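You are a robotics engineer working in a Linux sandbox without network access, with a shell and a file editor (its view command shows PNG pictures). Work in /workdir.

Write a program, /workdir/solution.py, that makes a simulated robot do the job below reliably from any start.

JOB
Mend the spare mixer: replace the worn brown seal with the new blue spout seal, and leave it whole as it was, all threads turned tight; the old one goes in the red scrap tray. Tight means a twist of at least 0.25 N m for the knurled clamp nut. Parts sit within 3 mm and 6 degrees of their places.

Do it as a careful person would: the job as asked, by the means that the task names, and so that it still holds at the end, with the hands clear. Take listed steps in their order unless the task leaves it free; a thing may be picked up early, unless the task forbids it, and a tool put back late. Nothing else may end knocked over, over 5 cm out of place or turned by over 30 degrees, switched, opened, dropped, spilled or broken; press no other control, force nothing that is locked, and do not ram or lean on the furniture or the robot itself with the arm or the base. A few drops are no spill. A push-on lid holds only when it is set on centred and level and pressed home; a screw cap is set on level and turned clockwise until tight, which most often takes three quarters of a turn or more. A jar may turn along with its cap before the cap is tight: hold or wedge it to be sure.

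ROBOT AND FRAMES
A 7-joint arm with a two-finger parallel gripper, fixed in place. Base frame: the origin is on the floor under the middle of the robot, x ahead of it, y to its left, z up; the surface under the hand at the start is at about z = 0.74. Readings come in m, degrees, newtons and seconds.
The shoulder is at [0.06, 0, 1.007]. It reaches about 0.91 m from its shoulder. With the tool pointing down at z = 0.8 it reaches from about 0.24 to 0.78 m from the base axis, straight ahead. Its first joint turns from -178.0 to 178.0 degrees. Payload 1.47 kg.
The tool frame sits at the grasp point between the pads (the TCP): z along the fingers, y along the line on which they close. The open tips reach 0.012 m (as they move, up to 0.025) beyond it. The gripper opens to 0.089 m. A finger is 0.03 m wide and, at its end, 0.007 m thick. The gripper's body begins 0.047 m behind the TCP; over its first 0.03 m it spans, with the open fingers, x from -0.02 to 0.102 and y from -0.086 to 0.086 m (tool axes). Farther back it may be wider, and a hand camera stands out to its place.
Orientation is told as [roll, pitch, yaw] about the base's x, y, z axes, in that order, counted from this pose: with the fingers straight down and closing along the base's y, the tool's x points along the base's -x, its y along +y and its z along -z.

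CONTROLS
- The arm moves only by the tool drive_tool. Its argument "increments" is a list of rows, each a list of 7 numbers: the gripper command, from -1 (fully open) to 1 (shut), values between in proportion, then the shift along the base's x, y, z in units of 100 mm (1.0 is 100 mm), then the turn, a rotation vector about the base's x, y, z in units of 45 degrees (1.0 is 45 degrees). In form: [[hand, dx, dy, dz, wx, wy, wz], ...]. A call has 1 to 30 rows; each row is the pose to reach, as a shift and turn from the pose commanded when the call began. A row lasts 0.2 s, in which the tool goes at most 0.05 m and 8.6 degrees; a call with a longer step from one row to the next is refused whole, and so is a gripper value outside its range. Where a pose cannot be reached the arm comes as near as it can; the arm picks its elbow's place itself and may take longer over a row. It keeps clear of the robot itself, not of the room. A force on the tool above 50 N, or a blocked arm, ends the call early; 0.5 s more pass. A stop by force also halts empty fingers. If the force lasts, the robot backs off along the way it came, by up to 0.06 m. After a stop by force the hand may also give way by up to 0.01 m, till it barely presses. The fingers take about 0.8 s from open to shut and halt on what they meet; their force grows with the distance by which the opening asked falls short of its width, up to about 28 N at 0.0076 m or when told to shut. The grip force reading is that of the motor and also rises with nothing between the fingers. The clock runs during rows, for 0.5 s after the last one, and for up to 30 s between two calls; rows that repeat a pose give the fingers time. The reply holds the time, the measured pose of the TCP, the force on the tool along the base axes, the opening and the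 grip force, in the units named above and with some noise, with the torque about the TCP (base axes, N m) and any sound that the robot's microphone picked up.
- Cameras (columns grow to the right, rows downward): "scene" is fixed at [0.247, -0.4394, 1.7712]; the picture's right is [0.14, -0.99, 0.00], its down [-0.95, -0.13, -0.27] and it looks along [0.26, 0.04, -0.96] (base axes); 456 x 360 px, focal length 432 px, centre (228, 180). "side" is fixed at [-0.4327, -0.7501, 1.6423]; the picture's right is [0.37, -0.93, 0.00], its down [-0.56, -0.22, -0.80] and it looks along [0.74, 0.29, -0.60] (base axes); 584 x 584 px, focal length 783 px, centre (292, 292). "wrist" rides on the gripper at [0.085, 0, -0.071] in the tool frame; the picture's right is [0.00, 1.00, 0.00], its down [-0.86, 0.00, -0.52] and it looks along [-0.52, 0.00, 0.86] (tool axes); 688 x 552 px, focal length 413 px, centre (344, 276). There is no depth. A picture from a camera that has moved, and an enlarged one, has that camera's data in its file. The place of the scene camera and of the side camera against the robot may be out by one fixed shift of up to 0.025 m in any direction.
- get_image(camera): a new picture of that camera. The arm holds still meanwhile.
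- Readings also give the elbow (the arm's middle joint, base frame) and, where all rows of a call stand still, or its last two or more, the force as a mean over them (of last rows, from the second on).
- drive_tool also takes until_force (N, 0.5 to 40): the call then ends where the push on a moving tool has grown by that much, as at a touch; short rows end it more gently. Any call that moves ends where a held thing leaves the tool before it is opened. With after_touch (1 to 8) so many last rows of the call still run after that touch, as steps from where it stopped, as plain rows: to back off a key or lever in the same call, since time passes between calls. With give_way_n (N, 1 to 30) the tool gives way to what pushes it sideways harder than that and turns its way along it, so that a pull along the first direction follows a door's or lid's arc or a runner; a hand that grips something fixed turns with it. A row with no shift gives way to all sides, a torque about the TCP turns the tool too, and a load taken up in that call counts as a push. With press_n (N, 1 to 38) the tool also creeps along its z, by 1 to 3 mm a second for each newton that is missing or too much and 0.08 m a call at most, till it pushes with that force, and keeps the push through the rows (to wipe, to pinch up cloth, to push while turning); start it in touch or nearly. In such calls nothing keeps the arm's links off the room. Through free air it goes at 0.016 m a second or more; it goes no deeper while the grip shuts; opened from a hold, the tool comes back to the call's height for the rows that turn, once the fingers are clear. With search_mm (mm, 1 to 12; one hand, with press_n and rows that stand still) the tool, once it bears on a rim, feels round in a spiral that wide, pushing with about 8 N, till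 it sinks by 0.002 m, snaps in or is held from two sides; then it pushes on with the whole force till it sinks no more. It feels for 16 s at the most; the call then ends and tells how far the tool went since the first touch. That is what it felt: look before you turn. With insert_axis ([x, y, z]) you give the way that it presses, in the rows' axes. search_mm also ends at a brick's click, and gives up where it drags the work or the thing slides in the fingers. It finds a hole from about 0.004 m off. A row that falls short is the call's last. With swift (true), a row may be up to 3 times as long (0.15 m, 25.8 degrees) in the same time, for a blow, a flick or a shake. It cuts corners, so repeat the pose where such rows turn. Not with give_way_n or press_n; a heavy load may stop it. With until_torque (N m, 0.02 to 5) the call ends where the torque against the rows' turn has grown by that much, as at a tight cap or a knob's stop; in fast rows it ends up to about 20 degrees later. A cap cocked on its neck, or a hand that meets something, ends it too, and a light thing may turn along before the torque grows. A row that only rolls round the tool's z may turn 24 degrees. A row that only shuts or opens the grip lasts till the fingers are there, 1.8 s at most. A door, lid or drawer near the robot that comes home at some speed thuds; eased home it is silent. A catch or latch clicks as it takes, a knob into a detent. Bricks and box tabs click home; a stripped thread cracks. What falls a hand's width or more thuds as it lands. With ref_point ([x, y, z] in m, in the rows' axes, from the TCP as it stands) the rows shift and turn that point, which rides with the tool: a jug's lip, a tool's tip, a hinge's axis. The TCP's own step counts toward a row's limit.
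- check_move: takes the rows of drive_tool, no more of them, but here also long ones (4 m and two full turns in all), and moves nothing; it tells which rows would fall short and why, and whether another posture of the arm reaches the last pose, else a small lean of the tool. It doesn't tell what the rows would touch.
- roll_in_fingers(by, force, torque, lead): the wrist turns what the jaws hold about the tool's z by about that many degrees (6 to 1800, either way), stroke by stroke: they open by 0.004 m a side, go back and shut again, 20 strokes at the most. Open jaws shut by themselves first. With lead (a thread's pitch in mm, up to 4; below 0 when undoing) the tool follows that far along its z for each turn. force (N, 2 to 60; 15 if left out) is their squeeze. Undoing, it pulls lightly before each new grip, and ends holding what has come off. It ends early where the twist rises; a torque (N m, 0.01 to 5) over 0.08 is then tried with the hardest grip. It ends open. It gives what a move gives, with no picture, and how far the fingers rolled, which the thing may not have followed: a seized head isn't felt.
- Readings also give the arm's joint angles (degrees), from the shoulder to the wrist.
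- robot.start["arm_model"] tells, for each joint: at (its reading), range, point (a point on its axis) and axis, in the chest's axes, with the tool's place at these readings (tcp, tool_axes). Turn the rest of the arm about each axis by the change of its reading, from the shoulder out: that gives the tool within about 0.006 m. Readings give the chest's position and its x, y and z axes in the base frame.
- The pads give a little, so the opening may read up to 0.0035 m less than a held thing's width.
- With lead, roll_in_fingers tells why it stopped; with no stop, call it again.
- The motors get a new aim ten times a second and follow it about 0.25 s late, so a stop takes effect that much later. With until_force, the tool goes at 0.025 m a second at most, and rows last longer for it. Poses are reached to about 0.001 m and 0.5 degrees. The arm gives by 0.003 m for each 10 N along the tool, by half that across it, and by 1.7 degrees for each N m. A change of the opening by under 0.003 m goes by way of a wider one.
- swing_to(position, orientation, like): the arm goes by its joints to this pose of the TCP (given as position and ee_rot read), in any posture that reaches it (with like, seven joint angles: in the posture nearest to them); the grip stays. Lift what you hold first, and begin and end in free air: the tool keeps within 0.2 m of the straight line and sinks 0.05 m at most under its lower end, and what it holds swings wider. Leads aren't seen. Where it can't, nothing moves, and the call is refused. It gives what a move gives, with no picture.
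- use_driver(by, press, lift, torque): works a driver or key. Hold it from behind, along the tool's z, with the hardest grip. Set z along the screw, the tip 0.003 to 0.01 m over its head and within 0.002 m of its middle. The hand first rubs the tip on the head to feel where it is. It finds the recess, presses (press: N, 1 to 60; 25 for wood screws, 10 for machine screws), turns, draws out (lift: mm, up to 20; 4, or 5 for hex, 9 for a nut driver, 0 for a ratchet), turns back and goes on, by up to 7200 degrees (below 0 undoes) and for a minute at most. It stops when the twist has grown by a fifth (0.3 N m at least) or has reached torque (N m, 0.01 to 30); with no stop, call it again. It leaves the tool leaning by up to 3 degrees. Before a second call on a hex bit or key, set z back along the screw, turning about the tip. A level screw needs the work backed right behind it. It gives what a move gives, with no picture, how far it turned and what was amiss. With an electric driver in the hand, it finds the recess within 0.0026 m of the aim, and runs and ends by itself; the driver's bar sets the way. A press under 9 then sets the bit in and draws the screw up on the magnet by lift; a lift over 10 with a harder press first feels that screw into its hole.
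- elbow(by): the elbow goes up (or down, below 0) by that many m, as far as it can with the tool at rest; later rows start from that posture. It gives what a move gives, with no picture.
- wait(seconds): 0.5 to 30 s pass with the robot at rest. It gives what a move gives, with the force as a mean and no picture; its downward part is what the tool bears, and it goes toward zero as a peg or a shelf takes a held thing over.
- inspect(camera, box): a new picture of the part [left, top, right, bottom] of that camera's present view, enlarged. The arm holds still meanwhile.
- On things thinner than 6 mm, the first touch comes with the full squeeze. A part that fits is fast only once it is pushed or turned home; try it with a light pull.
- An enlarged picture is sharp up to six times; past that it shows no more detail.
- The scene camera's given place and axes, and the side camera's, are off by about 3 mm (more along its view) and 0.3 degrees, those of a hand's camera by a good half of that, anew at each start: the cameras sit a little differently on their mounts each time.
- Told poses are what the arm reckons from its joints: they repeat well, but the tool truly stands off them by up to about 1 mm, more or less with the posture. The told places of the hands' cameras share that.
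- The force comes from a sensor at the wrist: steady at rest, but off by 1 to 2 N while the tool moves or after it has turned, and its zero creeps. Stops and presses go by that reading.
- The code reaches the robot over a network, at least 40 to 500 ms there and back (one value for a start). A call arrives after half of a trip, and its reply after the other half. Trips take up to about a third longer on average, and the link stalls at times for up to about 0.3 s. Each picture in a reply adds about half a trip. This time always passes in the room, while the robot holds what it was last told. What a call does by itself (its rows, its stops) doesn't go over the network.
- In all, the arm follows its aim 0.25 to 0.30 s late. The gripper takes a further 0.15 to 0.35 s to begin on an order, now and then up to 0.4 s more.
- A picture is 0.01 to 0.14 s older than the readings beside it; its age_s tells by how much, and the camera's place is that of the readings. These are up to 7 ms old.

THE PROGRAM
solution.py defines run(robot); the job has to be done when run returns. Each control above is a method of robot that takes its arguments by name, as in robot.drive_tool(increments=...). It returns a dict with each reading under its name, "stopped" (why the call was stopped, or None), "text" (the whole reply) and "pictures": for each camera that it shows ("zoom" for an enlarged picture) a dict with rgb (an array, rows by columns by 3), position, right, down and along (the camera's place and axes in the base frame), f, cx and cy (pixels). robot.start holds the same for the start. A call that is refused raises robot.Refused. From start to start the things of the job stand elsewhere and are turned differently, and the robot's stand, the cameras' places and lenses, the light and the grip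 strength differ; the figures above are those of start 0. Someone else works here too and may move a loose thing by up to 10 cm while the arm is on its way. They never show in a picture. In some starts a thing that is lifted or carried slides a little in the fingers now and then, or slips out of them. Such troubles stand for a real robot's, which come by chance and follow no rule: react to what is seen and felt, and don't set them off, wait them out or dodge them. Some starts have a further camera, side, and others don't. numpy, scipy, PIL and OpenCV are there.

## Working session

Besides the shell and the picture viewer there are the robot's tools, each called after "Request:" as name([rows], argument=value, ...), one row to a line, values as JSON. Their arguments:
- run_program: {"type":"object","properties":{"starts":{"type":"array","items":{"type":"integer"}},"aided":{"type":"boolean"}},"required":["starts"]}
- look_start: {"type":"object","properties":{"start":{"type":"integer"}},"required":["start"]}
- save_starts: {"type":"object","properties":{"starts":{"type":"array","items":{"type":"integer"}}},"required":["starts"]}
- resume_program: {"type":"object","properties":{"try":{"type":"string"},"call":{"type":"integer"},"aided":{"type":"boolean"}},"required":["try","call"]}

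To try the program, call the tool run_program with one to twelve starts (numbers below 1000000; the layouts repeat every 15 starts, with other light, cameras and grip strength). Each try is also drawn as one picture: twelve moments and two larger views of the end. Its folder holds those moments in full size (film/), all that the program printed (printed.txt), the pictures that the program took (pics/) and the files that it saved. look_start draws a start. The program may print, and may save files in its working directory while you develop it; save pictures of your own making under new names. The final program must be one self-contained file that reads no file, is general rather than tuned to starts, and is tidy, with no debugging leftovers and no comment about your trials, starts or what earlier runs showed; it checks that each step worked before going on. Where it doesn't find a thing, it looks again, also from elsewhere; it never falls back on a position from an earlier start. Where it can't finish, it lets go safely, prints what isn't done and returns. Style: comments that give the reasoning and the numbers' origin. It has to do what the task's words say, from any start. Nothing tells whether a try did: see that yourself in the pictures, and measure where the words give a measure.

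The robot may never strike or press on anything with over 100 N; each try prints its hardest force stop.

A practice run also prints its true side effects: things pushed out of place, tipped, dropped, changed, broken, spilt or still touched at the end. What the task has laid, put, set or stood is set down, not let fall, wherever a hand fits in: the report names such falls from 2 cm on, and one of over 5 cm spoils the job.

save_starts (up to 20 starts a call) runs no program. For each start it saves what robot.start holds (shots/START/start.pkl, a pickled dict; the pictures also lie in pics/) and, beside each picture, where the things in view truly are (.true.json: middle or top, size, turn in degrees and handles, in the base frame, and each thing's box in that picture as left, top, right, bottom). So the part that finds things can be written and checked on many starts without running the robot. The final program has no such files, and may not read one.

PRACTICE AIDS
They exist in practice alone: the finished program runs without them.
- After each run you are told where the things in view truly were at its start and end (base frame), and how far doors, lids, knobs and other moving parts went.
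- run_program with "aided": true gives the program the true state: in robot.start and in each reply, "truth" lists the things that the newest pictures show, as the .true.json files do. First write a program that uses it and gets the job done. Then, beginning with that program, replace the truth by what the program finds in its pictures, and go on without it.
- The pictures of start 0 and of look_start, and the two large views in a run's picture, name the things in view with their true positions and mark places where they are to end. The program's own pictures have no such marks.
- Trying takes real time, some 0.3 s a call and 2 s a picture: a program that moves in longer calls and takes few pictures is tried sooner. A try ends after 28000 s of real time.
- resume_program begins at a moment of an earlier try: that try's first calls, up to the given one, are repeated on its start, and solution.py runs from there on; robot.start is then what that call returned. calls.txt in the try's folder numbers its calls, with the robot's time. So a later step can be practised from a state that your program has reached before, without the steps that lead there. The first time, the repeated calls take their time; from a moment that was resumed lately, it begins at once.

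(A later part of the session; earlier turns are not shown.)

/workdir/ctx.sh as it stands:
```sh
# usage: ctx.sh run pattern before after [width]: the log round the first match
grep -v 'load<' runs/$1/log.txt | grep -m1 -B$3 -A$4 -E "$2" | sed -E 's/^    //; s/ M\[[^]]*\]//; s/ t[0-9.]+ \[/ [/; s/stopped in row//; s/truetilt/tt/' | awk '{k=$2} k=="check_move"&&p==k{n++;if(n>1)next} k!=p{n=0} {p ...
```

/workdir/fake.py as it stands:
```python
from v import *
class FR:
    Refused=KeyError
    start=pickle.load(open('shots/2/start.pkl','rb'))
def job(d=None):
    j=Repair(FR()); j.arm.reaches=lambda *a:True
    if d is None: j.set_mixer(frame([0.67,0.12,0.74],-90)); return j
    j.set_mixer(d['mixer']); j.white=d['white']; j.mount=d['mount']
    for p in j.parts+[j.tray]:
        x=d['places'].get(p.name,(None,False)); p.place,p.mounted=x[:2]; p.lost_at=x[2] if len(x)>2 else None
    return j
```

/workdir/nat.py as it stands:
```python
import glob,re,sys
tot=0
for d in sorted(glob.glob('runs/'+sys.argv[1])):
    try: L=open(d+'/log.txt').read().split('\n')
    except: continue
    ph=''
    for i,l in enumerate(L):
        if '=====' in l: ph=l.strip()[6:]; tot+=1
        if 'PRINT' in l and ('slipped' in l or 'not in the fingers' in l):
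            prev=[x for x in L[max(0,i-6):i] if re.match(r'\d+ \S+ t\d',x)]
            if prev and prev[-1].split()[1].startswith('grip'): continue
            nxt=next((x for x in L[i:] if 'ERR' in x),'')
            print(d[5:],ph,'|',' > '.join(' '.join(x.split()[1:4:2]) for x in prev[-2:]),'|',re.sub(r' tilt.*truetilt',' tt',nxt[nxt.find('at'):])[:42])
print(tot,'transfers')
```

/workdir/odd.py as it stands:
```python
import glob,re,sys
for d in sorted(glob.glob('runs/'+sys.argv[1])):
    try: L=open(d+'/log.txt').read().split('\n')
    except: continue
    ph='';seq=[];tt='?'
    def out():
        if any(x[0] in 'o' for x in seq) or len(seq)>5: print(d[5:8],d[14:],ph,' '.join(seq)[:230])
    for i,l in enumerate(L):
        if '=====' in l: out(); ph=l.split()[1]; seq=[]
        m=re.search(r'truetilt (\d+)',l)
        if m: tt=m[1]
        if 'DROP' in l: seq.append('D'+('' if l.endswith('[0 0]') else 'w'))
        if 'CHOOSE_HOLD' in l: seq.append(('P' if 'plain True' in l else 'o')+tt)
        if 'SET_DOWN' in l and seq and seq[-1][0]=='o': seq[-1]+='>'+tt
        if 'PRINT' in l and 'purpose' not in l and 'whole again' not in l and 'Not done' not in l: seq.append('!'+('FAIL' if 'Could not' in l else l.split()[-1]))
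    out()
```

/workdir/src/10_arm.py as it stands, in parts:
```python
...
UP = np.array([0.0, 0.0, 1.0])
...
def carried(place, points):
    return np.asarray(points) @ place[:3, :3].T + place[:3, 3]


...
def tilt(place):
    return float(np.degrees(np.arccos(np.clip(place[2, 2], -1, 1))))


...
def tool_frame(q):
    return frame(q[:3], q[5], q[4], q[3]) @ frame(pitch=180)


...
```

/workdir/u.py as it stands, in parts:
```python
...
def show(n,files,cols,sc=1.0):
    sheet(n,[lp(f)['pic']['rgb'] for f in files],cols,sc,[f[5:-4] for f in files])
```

Request:
run_program(starts=[3,6,8,16,19,14,15,18], aided=true)

```text
start 3: the program ran to its end; ended at 1811 s after 617 calls; force stops 0; side effects: none; picture: runs/032_start3/film.png
truly, at the start (base frame, m): blue spout seal middle [0.345, 0.595, 0.759], turned -11.0 degrees; swivel spout middle [0.509, 0.438, 0.847], turned 45.0 degrees; slide ring middle [0.46, 0.488, 0.86], turned 45.0 degrees; knurled clamp nut middle [0.46, 0.488, 0.874], turned 45.0 degrees; dome cover middle [0.46, 0.488, 0.88], turned 45.0 degrees; mixer handle middle [0.483, 0.465, 0.911], turned 45.0 degrees; worn brown seal middle [0.46, 0.488, 0.813], turned 45.0 degrees; mixer scrap top [0.714, 0.368, 0.744], turned -45.0 degrees
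truly, at the end (base frame, m): blue spout seal middle [0.46, 0.487, 0.813], turned -129.0 degrees; swivel spout middle [0.508, 0.438, 0.847], turned 44.0 degrees; slide ring middle [0.459, 0.489, 0.86], turned 43.0 degrees; mixer cartridge middle [0.46, 0.488, 0.876], turned 45.0 degrees; knurled clamp nut middle [0.46, 0.488, 0.874], turned 176.0 degrees; dome cover middle [0.46, 0.488, 0.88], turned 46.0 degrees; mixer handle middle [0.483, 0.465, 0.911], turned 45.0 degrees; worn brown seal middle [0.719, 0.37, 0.747], turned 19.0 degrees; mixer scrap top [0.715, 0.368, 0.744], turned -45.0 degrees; mixer leaflet middle [0.7, 0.71, 0.873], turned -42.0 degrees; mixer parts board middle [0.315, 0.685, 0.762], turned -11.0 degrees; red scrap tray middle [0.715, 0.368, 0.751], turned -45.0 degrees
dome cover: it is not in the fingers
The mixer is whole again with the blue seal; the brown one is in the tray.

start 6: the program ran to its end; ended at 5020 s after 1123 calls; force stops 0; side effects: none; picture: runs/032_start6/film.png
truly, at the start (base frame, m): blue spout seal middle [0.604, 0.617, 0.759], turned -88.0 degrees; swivel spout middle [0.57, 0.35, 0.847], turned 0.0 degrees; slide ring middle [0.57, 0.42, 0.86], turned 0.0 degrees; knurled clamp nut middle [0.57, 0.42, 0.874], turned 0.0 degrees; dome cover middle [0.57, 0.42, 0.88], turned 0.0 degrees; mixer handle middle [0.57, 0.387, 0.911], turned 0.0 degrees; worn brown seal middle [0.57, 0.42, 0.813], turned 0.0 degrees; mixer scrap top [0.609, 0.275, 0.744], turned -140.0 degrees
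truly, at the end (base frame, m): blue spout seal middle [0.604, 0.617, 0.759], turned -88.0 degrees; swivel spout middle [0.479, 0.36, 0.759], turned 82.0 degrees; slide ring middle [0.427, 0.253, 0.742], turned 1.0 degrees; mixer cartridge middle [0.57, 0.42, 0.876], turned -1.0 degrees; knurled clamp nut middle [0.325, 0.421, 0.751], turned 155.0 degrees; dome cover middle [0.349, 0.568, 0.752], turned -68.0 degrees; mixer handle middle [0.33, 0.276, 0.757], turned 0.0 degrees; worn brown seal middle [0.57, 0.42, 0.813], turned 0.0 degrees; mixer scrap top [0.616, 0.27, 0.744], turned -136.0 degrees; red scrap tray middle [0.616, 0.27, 0.751], turned -136.0 degrees
dome cover: a pose was out of reach
clamp nut: it is not in the fingers
spout: the spout was not found
Could not take off the spout: it failed time after time.

start 8: the program ran to its end; ended at 1420 s after 370 calls; force stops 0; side effects: mixer nut on the floor; picture: runs/032_start8/film.png
truly, at the start (base frame, m): blue spout seal middle [0.703, -0.092, 0.759], turned -109.0 degrees; swivel spout middle [0.58, -0.297, 0.847], turned -45.0 degrees; slide ring middle [0.629, -0.248, 0.86], turned -45.0 degrees; knurled clamp nut middle [0.629, -0.248, 0.874], turned -45.0 degrees; dome cover middle [0.629, -0.248, 0.88], turned -45.0 degrees; mixer handle middle [0.606, -0.271, 0.911], turned -45.0 degrees; worn brown seal middle [0.629, -0.248, 0.813], turned -45.0 degrees; mixer scrap top [0.509, -0.502, 0.744], turned -135.0 degrees
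truly, at the end (base frame, m): blue spout seal middle [0.703, -0.092, 0.759], turned -109.0 degrees; swivel spout middle [0.58, -0.297, 0.846], turned -45.0 degrees; slide ring middle [0.629, -0.248, 0.86], turned -45.0 degrees; mixer cartridge middle [0.629, -0.248, 0.876], turned -44.0 degrees; knurled clamp nut middle [1.158, -0.002, 0.024], turned 85.0 degrees; dome cover middle [0.497, -0.104, 0.752], turned -120.0 degrees; mixer handle middle [0.359, -0.218, 0.757], turned -45.0 degrees; worn brown seal middle [0.629, -0.247, 0.813], turned -45.0 degrees; mixer scrap top [0.509, -0.502, 0.744], turned -135.0 degrees; filter housing middle [0.325, -0.559, 0.805], turned -135.0 degrees; orange ceramic cartridge middle [0.258, -0.626, 0.788], turned -135.0 degrees
clamp nut: the clamp nut was not found
Could not take off the clamp nut: it failed time after time.

start 16: the program ran to its end; ended at 2477 s after 737 calls; force stops 0; side effects: none; picture: runs/032_start16/film.png
truly, at the start (base frame, m): blue spout seal middle [0.154, 0.779, 0.759], turned -16.0 degrees; swivel spout middle [0.297, 0.58, 0.847], turned 45.0 degrees; slide ring middle [0.248, 0.629, 0.86], turned 45.0 degrees; knurled clamp nut middle [0.247, 0.629, 0.874], turned 45.0 degrees; dome cover middle [0.247, 0.629, 0.88], turned 45.0 degrees; mixer handle middle [0.271, 0.606, 0.911], turned 45.0 degrees; worn brown seal middle [0.248, 0.629, 0.813], turned 45.0 degrees; mixer scrap top [0.502, 0.509, 0.744], turned -45.0 degrees
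truly, at the end (base frame, m): blue spout seal middle [0.247, 0.629, 0.813], turned 74.0 degrees; swivel spout middle [0.298, 0.58, 0.846], turned 45.0 degrees; slide ring middle [0.247, 0.63, 0.86], turned -57.0 degrees; mixer cartridge middle [0.247, 0.63, 0.876], turned 43.0 degrees; knurled clamp nut middle [0.247, 0.629, 0.88], turned 144.0 degrees; dome cover middle [0.026, 0.657, 0.752], turned 42.0 degrees; mixer handle middle [0.085, 0.441, 0.757], turned 42.0 degrees; worn brown seal middle [0.505, 0.514, 0.747], turned 17.0 degrees; mixer scrap top [0.503, 0.51, 0.744], turned -45.0 degrees
blue seal: a pose was out of reach
blue seal: it slipped out of the fingers
solution.py:1134: UserWarning: Gimbal lock detected. Setting third angle to zero since it is not possible to uniquely determine all angles.
  costs = np.array([cost(*h) for h in holds])
clamp nut: a pose was out of reach
Could not fit the clamp nut: it failed time after time.

start 19: the program ran to its end; ended at 2668 s after 769 calls; force stops 0; side effects: none; picture: runs/032_start19/film.png
truly, at the start (base frame, m): blue spout seal middle [0.176, 0.66, 0.759], turned -12.0 degrees; swivel spout middle [0.368, 0.509, 0.847], turned 45.0 degrees; slide ring middle [0.319, 0.558, 0.86], turned 45.0 degrees; dome cover middle [0.318, 0.559, 0.88], turned 45.0 degrees; mixer handle middle [0.342, 0.535, 0.911], turned 45.0 degrees; worn brown seal middle [0.318, 0.559, 0.813], turned 45.0 degrees; mixer scrap top [0.573, 0.438, 0.744], turned -45.0 degrees; filter housing middle [0.629, 0.255, 0.805], turned -45.0 degrees; filter housing middle [0.693, 0.318, 0.805], turned -45.0 degrees; red scrap tray middle [0.573, 0.438, 0.751], turned -45.0 degrees
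truly, at the end (base frame, m): blue spout seal middle [0.318, 0.559, 0.813], turned -22.0 degrees; swivel spout middle [0.367, 0.508, 0.847], turned 44.0 degrees; slide ring middle [0.318, 0.559, 0.86], turned 41.0 degrees; mixer cartridge middle [0.318, 0.559, 0.876], turned 45.0 degrees; knurled clamp nut middle [0.318, 0.559, 0.874], turned 152.0 degrees; dome cover middle [0.318, 0.559, 0.88], turned 42.0 degrees; mixer handle middle [0.342, 0.535, 0.911], turned 45.0 degrees; worn brown seal middle [0.577, 0.443, 0.747], turned 19.0 degrees; mixer scrap top [0.573, 0.439, 0.744], turned -45.0 degrees; mixer parts board middle [0.146, 0.75, 0.762], turned -12.0 degrees; mixer leaflet middle [0.623, 0.73, 0.873], turned -30.0 degrees; red scrap tray middle [0.573, 0.439, 0.751], turned -45.0 degrees
clamp nut: it is not in the fingers
The mixer is whole again with the blue seal; the brown one is in the tray.

start 14: the program ran to its end; ended at 5833 s after 1000 calls; force stops 0; side effects: none; picture: runs/032_start14/film.png
truly, at the start (base frame, m): blue spout seal middle [0.252, 0.506, 0.759], turned -39.0 degrees; swivel spout middle [0.509, 0.438, 0.847], turned 45.0 degrees; slide ring middle [0.46, 0.488, 0.86], turned 45.0 degrees; knurled clamp nut middle [0.46, 0.488, 0.874], turned 45.0 degrees; dome cover middle [0.46, 0.488, 0.88], turned 45.0 degrees; mixer handle middle [0.483, 0.465, 0.911], turned 45.0 degrees; worn brown seal middle [0.46, 0.488, 0.813], turned 45.0 degrees; mixer scrap top [0.714, 0.368, 0.744], turned -45.0 degrees; mixer parts board middle [0.266, 0.6, 0.762], turned -39.0 degrees
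truly, at the end (base frame, m): blue spout seal middle [0.46, 0.488, 0.813], turned -48.0 degrees; swivel spout middle [0.513, 0.416, 0.778], turned -124.0 degrees; slide ring middle [0.408, 0.336, 0.742], turned 45.0 degrees; mixer cartridge middle [0.46, 0.488, 0.876], turned 39.0 degrees; knurled clamp nut middle [0.32, 0.412, 0.751], turned 167.0 degrees; dome cover middle [0.447, 0.246, 0.752], turned 50.0 degrees; mixer handle middle [0.549, 0.16, 0.757], turned 45.0 degrees; worn brown seal middle [0.721, 0.373, 0.747], turned 18.0 degrees; mixer scrap top [0.714, 0.368, 0.744], turned -45.0 degrees; mixer parts board middle [0.266, 0.6, 0.762], turned -39.0 degrees
spout: the spout was not found
spout: the fingers met something on the way down
spout: the arm did not arrive
Could not fit the spout: it failed time after time.

start 15: the program ran to its end; ended at 1554 s after 283 calls; force stops 0; side effects: none; picture: runs/032_start15/film.png
truly, at the start (base frame, m): blue spout seal middle [0.691, -0.237, 0.759], turned -161.0 degrees; swivel spout middle [0.474, -0.474, 0.847], turned -45.0 degrees; slide ring middle [0.523, -0.425, 0.86], turned -45.0 degrees; knurled clamp nut middle [0.523, -0.424, 0.874], turned -45.0 degrees; dome cover middle [0.523, -0.424, 0.88], turned -45.0 degrees; mixer handle middle [0.5, -0.448, 0.911], turned -45.0 degrees; worn brown seal middle [0.523, -0.424, 0.813], turned -45.0 degrees; mixer scrap top [0.403, -0.679, 0.744], turned -135.0 degrees; filter housing middle [0.219, -0.735, 0.805], turned -135.0 degrees
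truly, at the end (base frame, m): blue spout seal middle [0.691, -0.237, 0.759], turned -161.0 degrees; swivel spout middle [0.474, -0.474, 0.847], turned -45.0 degrees; slide ring middle [0.523, -0.425, 0.86], turned -45.0 degrees; mixer cartridge middle [0.523, -0.424, 0.876], turned -45.0 degrees; knurled clamp nut middle [0.523, -0.424, 0.874], turned -45.0 degrees; dome cover middle [0.523, -0.424, 0.88], turned -45.0 degrees; mixer handle middle [0.095, -0.146, 0.063], turned -60.0 degrees; worn brown seal middle [0.523, -0.424, 0.813], turned -45.0 degrees; mixer scrap top [0.403, -0.679, 0.744], turned -135.0 degrees; mixer parts board middle [0.763, -0.299, 0.762], turned -161.0 degrees; red scrap tray middle [0.403, -0.679, 0.751], turned -135.0 degrees; mixer leaflet middle [0.792, -0.677, 0.873], turned -129.0 degrees
handle: the handle was not found
handle: it is not in the fingers
Could not take off the handle: it failed time after time.

start 18: the program ran to its end; ended at 1004 s after 396 calls; force stops 0; side effects: none; picture: runs/032_start18/film.png
truly, at the start (base frame, m): blue spout seal middle [0.345, 0.595, 0.759], turned -11.0 degrees; swivel spout middle [0.509, 0.438, 0.847], turned 45.0 degrees; slide ring middle [0.46, 0.488, 0.86], turned 45.0 degrees; knurled clamp nut middle [0.46, 0.488, 0.874], turned 45.0 degrees; dome cover middle [0.46, 0.488, 0.88], turned 45.0 degrees; mixer handle middle [0.483, 0.465, 0.911], turned 45.0 degrees; worn brown seal middle [0.46, 0.488, 0.813], turned 45.0 degrees; mixer scrap top [0.714, 0.368, 0.744], turned -45.0 degrees
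truly, at the end (base frame, m): blue spout seal middle [0.46, 0.488, 0.813], turned -36.0 degrees; swivel spout middle [0.508, 0.438, 0.847], turned 44.0 degrees; slide ring middle [0.459, 0.489, 0.86], turned 41.0 degrees; mixer cartridge middle [0.46, 0.488, 0.876], turned 45.0 degrees; knurled clamp nut middle [0.46, 0.488, 0.874], turned 180.0 degrees; dome cover middle [0.46, 0.488, 0.88], turned 45.0 degrees; mixer handle middle [0.483, 0.465, 0.911], turned 46.0 degrees; worn brown seal middle [0.719, 0.37, 0.747], turned 18.0 degrees; mixer scrap top [0.715, 0.368, 0.744], turned -45.0 degrees; mixer parts board middle [0.315, 0.685, 0.762], turned -11.0 degrees; mixer leaflet middle [0.7, 0.71, 0.873], turned -42.0 degrees; red scrap tray middle [0.715, 0.368, 0.751], turned -45.0 degrees
The mixer is whole again with the blue seal; the brown one is in the tray.
```

```bash
cd /workdir; python3 odd.py '032*' | sed -E 's/( !found){3,}/ !found+/g; s/( !reach){3,}/ !reach+/g'; python3 nat.py '032*' | cut -c1-200; grep -c DROP runs/032*/log.txt | tr '\n' ' '; grep DROP runs/032_start{8,15}/log.txt runs/030_start{0,13}/log.txt | cut -c6-;  sh ctx.sh 032_start16 'clamp nut: a pose was out' 9 12 200
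```

```text
032 14 spout P10 D !found+ o105 !down o99 !down !arrive !FAIL
032 15 handle D !found+ !fingers !fingers !found !fingers !found !fingers !found !fingers !fingers !FAIL
032 16 blue P0 D !reach o162>177 P180 !fingers P139
032 16 spout P10 D o173>109 o92>32 o92>71 o92>29 o92>19 P10
032 16 clamp P0 D !reach+ !FAIL
032 19 spout P10 D o92>21 o92>30 o92>35 P10
032 19 handle P0 D o174>84 o170>94 o90>25 o174>95 o90>35 P0
032 3 blue P0 D o35>0 P0
032 3 handle P0 D o174>84 o174>84 o90>25 o174>86 o174>94 o90>25 P0
032 6 dome D o180 !reach+ o90>176 P176
032 6 spout D o92>33 o92>60 o92>47 o92>73 o92>73 o92>45 o92>48 o92>60 !found o92>47 o92>44 o92>45 o92>89 !FAIL
032 8 clamp D !found+ !FAIL
032_start16 blue seal put_on | lift<pick [0.3373,0.4568,0.7863] > go<put_on [0.2445,0.6248,0.956] | at [0.2516, 0.6286, 0.8669] tt 139 yaw 22.
63 transfers
runs/032_start14/log.txt:2 runs/032_start15/log.txt:1 runs/032_start16/log.txt:6 runs/032_start18/log.txt:3 runs/032_start19/log.txt:7 runs/032_start3/log.txt:5 runs/032_start6/log.txt:5 runs/032_start8/log.txt:2 032_start8/log.txt:    DROP dome cover [-0.003 -0.098  0.165] [0 0]
032_start8/log.txt:    DROP clamp nut [ 0.017 -0.032  0.177] [0 0]
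032_start15/log.txt:    DROP handle [ 0.033 -0.06   0.17 ] [0 0]
030_start0/log.txt:    DROP handle [ 0.082 -0.15   0.155] [-4.  3.]
030_start0/log.txt:    DROP dome cover [ 0.    -0.032  0.177] [0 0]
030_start0/log.txt:    DROP clamp nut [ 0.    -0.     0.193] [ 5. 10.]
030_start0/log.txt:    DROP slide ring [0.    0.    0.165] [0 0]
030_start0/log.txt:    DROP blue seal [-0.063 -0.003  0.171] [0 0]
030_start0/log.txt:    DROP spout [ 0.126 -0.044  0.117] [19. -0.]
030_start0/log.txt:    DROP slide ring [-0.05  -0.02   0.165] [0 0]
030_start0/log.txt:    DROP dome cover [ 0.    -0.064  0.165] [0 0]
030_start13/log.txt:    DROP dome cover [-0.005 -0.059  0.175] [0 0]
030_start13/log.txt:    DROP clamp nut [ 0.022 -0.042  0.168] [0 0]
631 recover [0.2469,0.6292,0.9795] [0.0,0.0,-45.0] F[-0.2,0.0,0.1] g0.0641/0.1 J[42,21,57,-14,83,-55] 
632 go<go_to_look<over_mixer [0.2468,0.6291,0.9798] [-0.2,-0.2,135.3] F[-0.52,-0.52,0.58] g0.0887/0.0 J[40,-7,58,4,82,116] 
633 go<go_to_look<over_mixer [0.2468,0.6291,0.9798] [-0.2,-0.2,135.3] F[-0.34,-0.32,0.51] g0.0887/0.0 J[40,-7,58,4,82,116] 
634 get_image seekonmixer-clamp
SEARCH clamp nut at [0.2467, 0.6291, 0.8683] tilt 3.5 yaw 90.1 ERR [0.3 -0.4 -0.1] tt 0 yaw 144.0 all 4:0.61 1:0.53 5:0.40 33:0.39 7:0.38 sc 0.61
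635 go<go_to_look<look_aslant [0.2174,0.6512,1.0223] [0.1,0.1,-44.9] F[0.1,-0.1,-0.9] g0.0887/0.0 J[58,16,20,-14,102,-56] ['out of reach,approached as far as the arm can: row 30 (row 30: the arm is st
  ! look_aslant scores []
  ! seek_on_mixer scores [0.61 0.61 0.6 ]
  ! find scores [0.61 0.61 0.6 ]
PRINT clamp nut: a pose was out of reach
636 recover [0.2172,0.6509,1.0222] [0.1,0.0,-44.9] F[-0.23,-0.11,0.01] g0.0887/0.0 J[58,16,20,-14,102,-56] 
637 grip<recover [0.2172,0.6509,1.0222] [0.1,0.0,-44.9] F[-0.27,-0.2,0.07] g0.0887/0.1 J[58,16,20,-14,102,-56] 
638 recover [0.2165,0.6496,1.0244] [0.1,0.1,-44.9] F[-0.2,-0.1,-0.4] g0.0887/0.0 J[60,16,16,-14,104,-56] ['out of reach,approached as far as the arm can: row 1 (row 1: the arm is stretched; short by 0
639 untangle [0.2159,0.6473,1.033] [0.2,0.1,-44.9] F[0.0,0.1,0.7] g0.0887/0.0 J[55,16,23,-13,102,-56] ['out of reach,approached as far as the arm can: row 1 (row 1: the arm is stretched; short by 0.01
640 swing<untangle [0.1657,0.4373,1.0997] [-0.1,0.1,-103.5] F[0.2,-0.3,0.0] g0.0887/0.0 J[-5,5,101,1,84,0] 
641 go<go_to_look<over_mixer [0.2468,0.6291,0.9797] [-0.2,0.2,135.1] F[-0.34,-0.57,0.32] g0.0887/0.1 J[41,-7,57,4,82,116] 
642 get_image seekonmixer-clamp
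SEARCH clamp nut at [0.2468, 0.6293, 0.8683] tilt 3.5 yaw 90.1 ERR [0.3 -0.2 -0.1] tt 0 yaw 144.0 all 3:0.60 1:0.53 7:0.39 12:0.38 sc 0.60
643 go<go_to_look<look_aslant [0.2174,0.6507,1.022] [0.0,0.2,-45.0] F[-0.4,0.0,-0.3] g0.0887/0.2 J[59,18,19,-15,103,-56] ['out of reach,approached as far as the arm can: row 30 (row 30: the arm is str
  ! look_aslant scores []
  ! seek_on_mixer scores [0.6 0.6 0.6]
  ! find scores [0.6 0.6 0.6]
```

```bash
cd /workdir && cat > t_x.py <<'E'
from fake import *
for D in ['032_start19','032_start16','032_start6','030_start3','026_start2','026_start10']:
    fs=sorted(glob.glob('runs/'+D+'/p*.pkl'),key=lambda f:int(f.split('/p')[1].split('_')[0]))
    n=0
    for i,f in enumerate(fs):
        if 'lookinhand-spout' not in f: continue
        d=lp(f); P=tool_frame(np.array(d['at']))@d['in_hand']; t0=d['T']['swivel spout']
        if t0['tilt']<14 or n>4: continue
        n+=1
        e=lp(fs[i+1]); t=e['T']['swivel spout']; c=carried(P,[0.07,0,0.0315]); up=P[:3,2]; side=np.cross(UP,P[:3,0]); side*=np.sign(side@up)
        print(D,f[-26:-20],np.round(d['at'][3:5]),'plan tilt %.0f roll %.0f true %d ->%d'%(tilt(P),np.degrees(np.arcsin(side@up)),t0['tilt'],t['tilt']),'moved toward top side %.0f'%(1000*(np.array(t['centre'])-t0['centre'])@side),'yaw',t0['yaw'],t['yaw'])
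E
python3 t_x.py; grep -A8 -m1 "LOOK_IN_HAND spout.*truetilt 21" runs/032_start19/log.txt | sed -E 's/ t[0-9.]+ / /' | cut -c1-190
```

```text
032_start19 /p323_ [50. -0.] plan tilt 23 roll 23 true 21 ->92 moved toward top side 30 yaw 34.0 134.0
032_start19 /p372_ [-49.   8.] plan tilt 30 roll 26 true 30 ->92 moved toward top side 27 yaw 66.0 166.0
032_start19 /p427_ [-50.   8.] plan tilt 18 roll 11 true 35 ->10 moved toward top side -9 yaw 93.0 91.0
032_start16 /p350_ [-45.   0.] plan tilt 106 roll 71 true 109 ->92 moved toward top side -30 yaw 147.0 151.0
032_start16 /p392_ [43. 14.] plan tilt 34 roll 33 true 32 ->92 moved toward top side 24 yaw -103.0 150.0
032_start16 /p447_ [50. -0.] plan tilt 72 roll 69 true 71 ->92 moved toward top side 4 yaw 16.0 -70.0
032_start16 /p481_ [-45.   7.] plan tilt 31 roll 30 true 29 ->92 moved toward top side -21 yaw -23.0 -55.0
032_start16 /p517_ [-50.   0.] plan tilt 19 roll 10 true 19 ->10 moved toward top side -110 yaw 43.0 -55.0
032_start6 /p400_ [43. 14.] plan tilt 34 roll 33 true 33 ->92 moved toward top side 21 yaw 161.0 55.0
032_start6 /p456_ [30.  5.] plan tilt 60 roll 60 true 60 ->92 moved toward top side 5 yaw -158.0 93.0
032_start6 /p519_ [-45.   0.] plan tilt 47 roll 45 true 47 ->92 moved toward top side 10 yaw -166.0 94.0
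032_start6 /p580_ [30.  5.] plan tilt 74 roll 74 true 73 ->92 moved toward top side 1 yaw -156.0 86.0
032_start6 /p639_ [-30.   5.] plan tilt 75 roll 75 true 73 ->92 moved toward top side -101 yaw -27.0 98.0
030_start3 /p373_ [46. 22.] plan tilt 17 roll 17 true 15 ->10 moved toward top side -1 yaw -134.0 -138.0
026_start2 /p398_ [-50.  -0.] plan tilt 114 roll 65 true 114 ->173 moved toward top side 35 yaw 11.0 12.0
026_start2 /p439_ [-50.  -0.] plan tilt 87 roll 79 true 87 ->92 moved toward top side -0 yaw 97.0 137.0
026_start2 /p507_ [50. -0.] plan tilt 18 roll 10 true 19 ->10 moved toward top side -0 yaw 20.0 17.0
026_start10 /p351_ [-50.   0.] plan tilt 29 roll 25 true 25 ->10 moved toward top side -12 yaw 16.0 15.0
    LOOK_IN_HAND spout d [5.2 -9.0 0.1] tip [9.3 52.4] tilt 20.2 yaw 26.2 ERR [-9.0 -4.8 3.7] truetilt 21 yaw 34.0 sc 0.61
324 check_move 'every row is in reach'
325 lift_elbow<go<set_down [0.4349,0.3508,0.8573] [49.9,-0.2,-35.7] F[0.3,0.6,-2.0] M[-0.01,0.19,0.01] g0.0208/23.4 J[20,42,152,-9,-34,-105] ['out of reach,approached as far as the arm can: 
326 go<set_down<park [0.4286,0.3677,0.8509] [44.7,7.0,-40.2] F[0.21,0.3,-2.37] M[0.03,0.15,0.0] g0.0208/23.8 J[20,45,149,-6,-26,-97] 
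327 feel<set_down<park [0.4289,0.3686,0.7793] [44.6,7.0,-40.2] F[-0.1,0.2,-2.0] M[-0.02,0.07,-0.02] g0.0208/23.3 J[34,34,146,-2,-37,-106] ['stopped in row 26: touch']
328 grip<let_go<set_down [0.4293,0.3675,0.7803] [44.8,6.9,-40.1] F[0.67,0.36,0.33] M[0.05,-0.05,0.04] g0.0332/1.6 J[34,34,146,-2,-37,-106] 
329 let_go<set_down<park [0.4002,0.341,0.8199] [44.7,7.0,-40.2] F[0.0,0.1,0.4] M[-0.05,0.01,0.0] g0.0324/0.1 J[22,40,156,-7,-35,-99] 
    SET_DOWN spout tool [44.7 7.0 -40.2] uv [21.2 -9.6] miss 29 sc 0.61
330 go<go_to_look<seek_from_afar [0.1901,0.3266,1.0851] [0.4,31.0,-111.3] F[0.05,-0.21,-0.18] M[-0.01,-0.04,0.0] g0.0888/0.0 J[-61,30,146,42,64,-34] 
```

```bash
cd /workdir && grep -E "image|inspect|SEARCH|LOOK_AS|CHOOSE|DROP|PRINT" runs/032_start14/log.txt | sed -n '/DROP spout/,$p' | sed -n 1,26p | sed -E 's/^    //; s/truetilt/tt/; s/ yaw [-0-9.]+//g; s/true \(.*\)//' | cut -c1-130; python3 - <<'E'
from u import *
fs=sorted(glob.glob('runs/032_start14/p*-spout.pkl'),key=lambda f:int(f.split('/p')[1].split('_')[0]))
a=[f for f in fs if 'aslant' in f][:2]; i=fs.index(a[0]); 
g=sorted(glob.glob('runs/032_start15/p*aslant-handle.pkl'))
show('a.png',[fs[i-1]]+a+g[:1],4,0.55)
E
```

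```text
DROP spout [ 0.051 -0.017  0.162] [0 0]
PRINT spout: dropped on purpose
212 get_image seekonmixer-spout
SEARCH spout None  all  sc 0.57
214 get_image find-spout
SEARCH spout at [0.5594, 0.4814, 0.7631] tilt 6.0 ERR [5.6 9.8 10.4] tt 105 all 6:0.48 164:0.43 5:0.43 88:0.42 84:0.37 sc 0.84
216 get_image find-spout
SEARCH spout at [0.5584, 0.4802, 0.7638] tilt 87.7 ERR [2.1 5.9 -23.7] tt 105 all 88:0.44 93:0.28 90:0.28 90:0.27 94:0.26 sc 0.60
218 inspect lookaslant-spout
LOOK_ASLANT spout None  best 0.00 sc 0.28
221 inspect lookaslant-spout
LOOK_ASLANT spout None  best 0.00 sc 0.30
223 get_image find-spout
SEARCH spout at [0.5608, 0.4842, 0.7679] tilt 90.6 ERR [4.1 9.9 -18.2] tt 105 all 91:0.43 94:0.32 90:0.28 94:0.27 92:0.26 sc 0.60
225 inspect lookaslant-spout
LOOK_ASLANT spout None  best 0.00 sc 0.33
228 inspect lookaslant-spout
LOOK_ASLANT spout None  best 0.00 sc 0.27
230 get_image find-spout
SEARCH spout at [0.4474, 0.5004, 0.763] tilt 9.3 ERR [5.9 75.2 5.7] tt 105 all 9:0.34 91:0.26 92:0.25 12:0.25 92:0.25 sc 0.81
232 get_image find-spout
SEARCH spout at [0.4366, 0.4903, 0.7815] tilt 14.2 ERR [-3.3 64.3 16.9] tt 105 all 14:0.28 11:0.28 sc 0.68
234 inspect lookaslant-spout
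LOOK_ASLANT spout None  best 0.00 sc 0.11
237 inspect lookaslant-spout
LOOK_ASLANT spout None  best 0.00 sc 0.30
```

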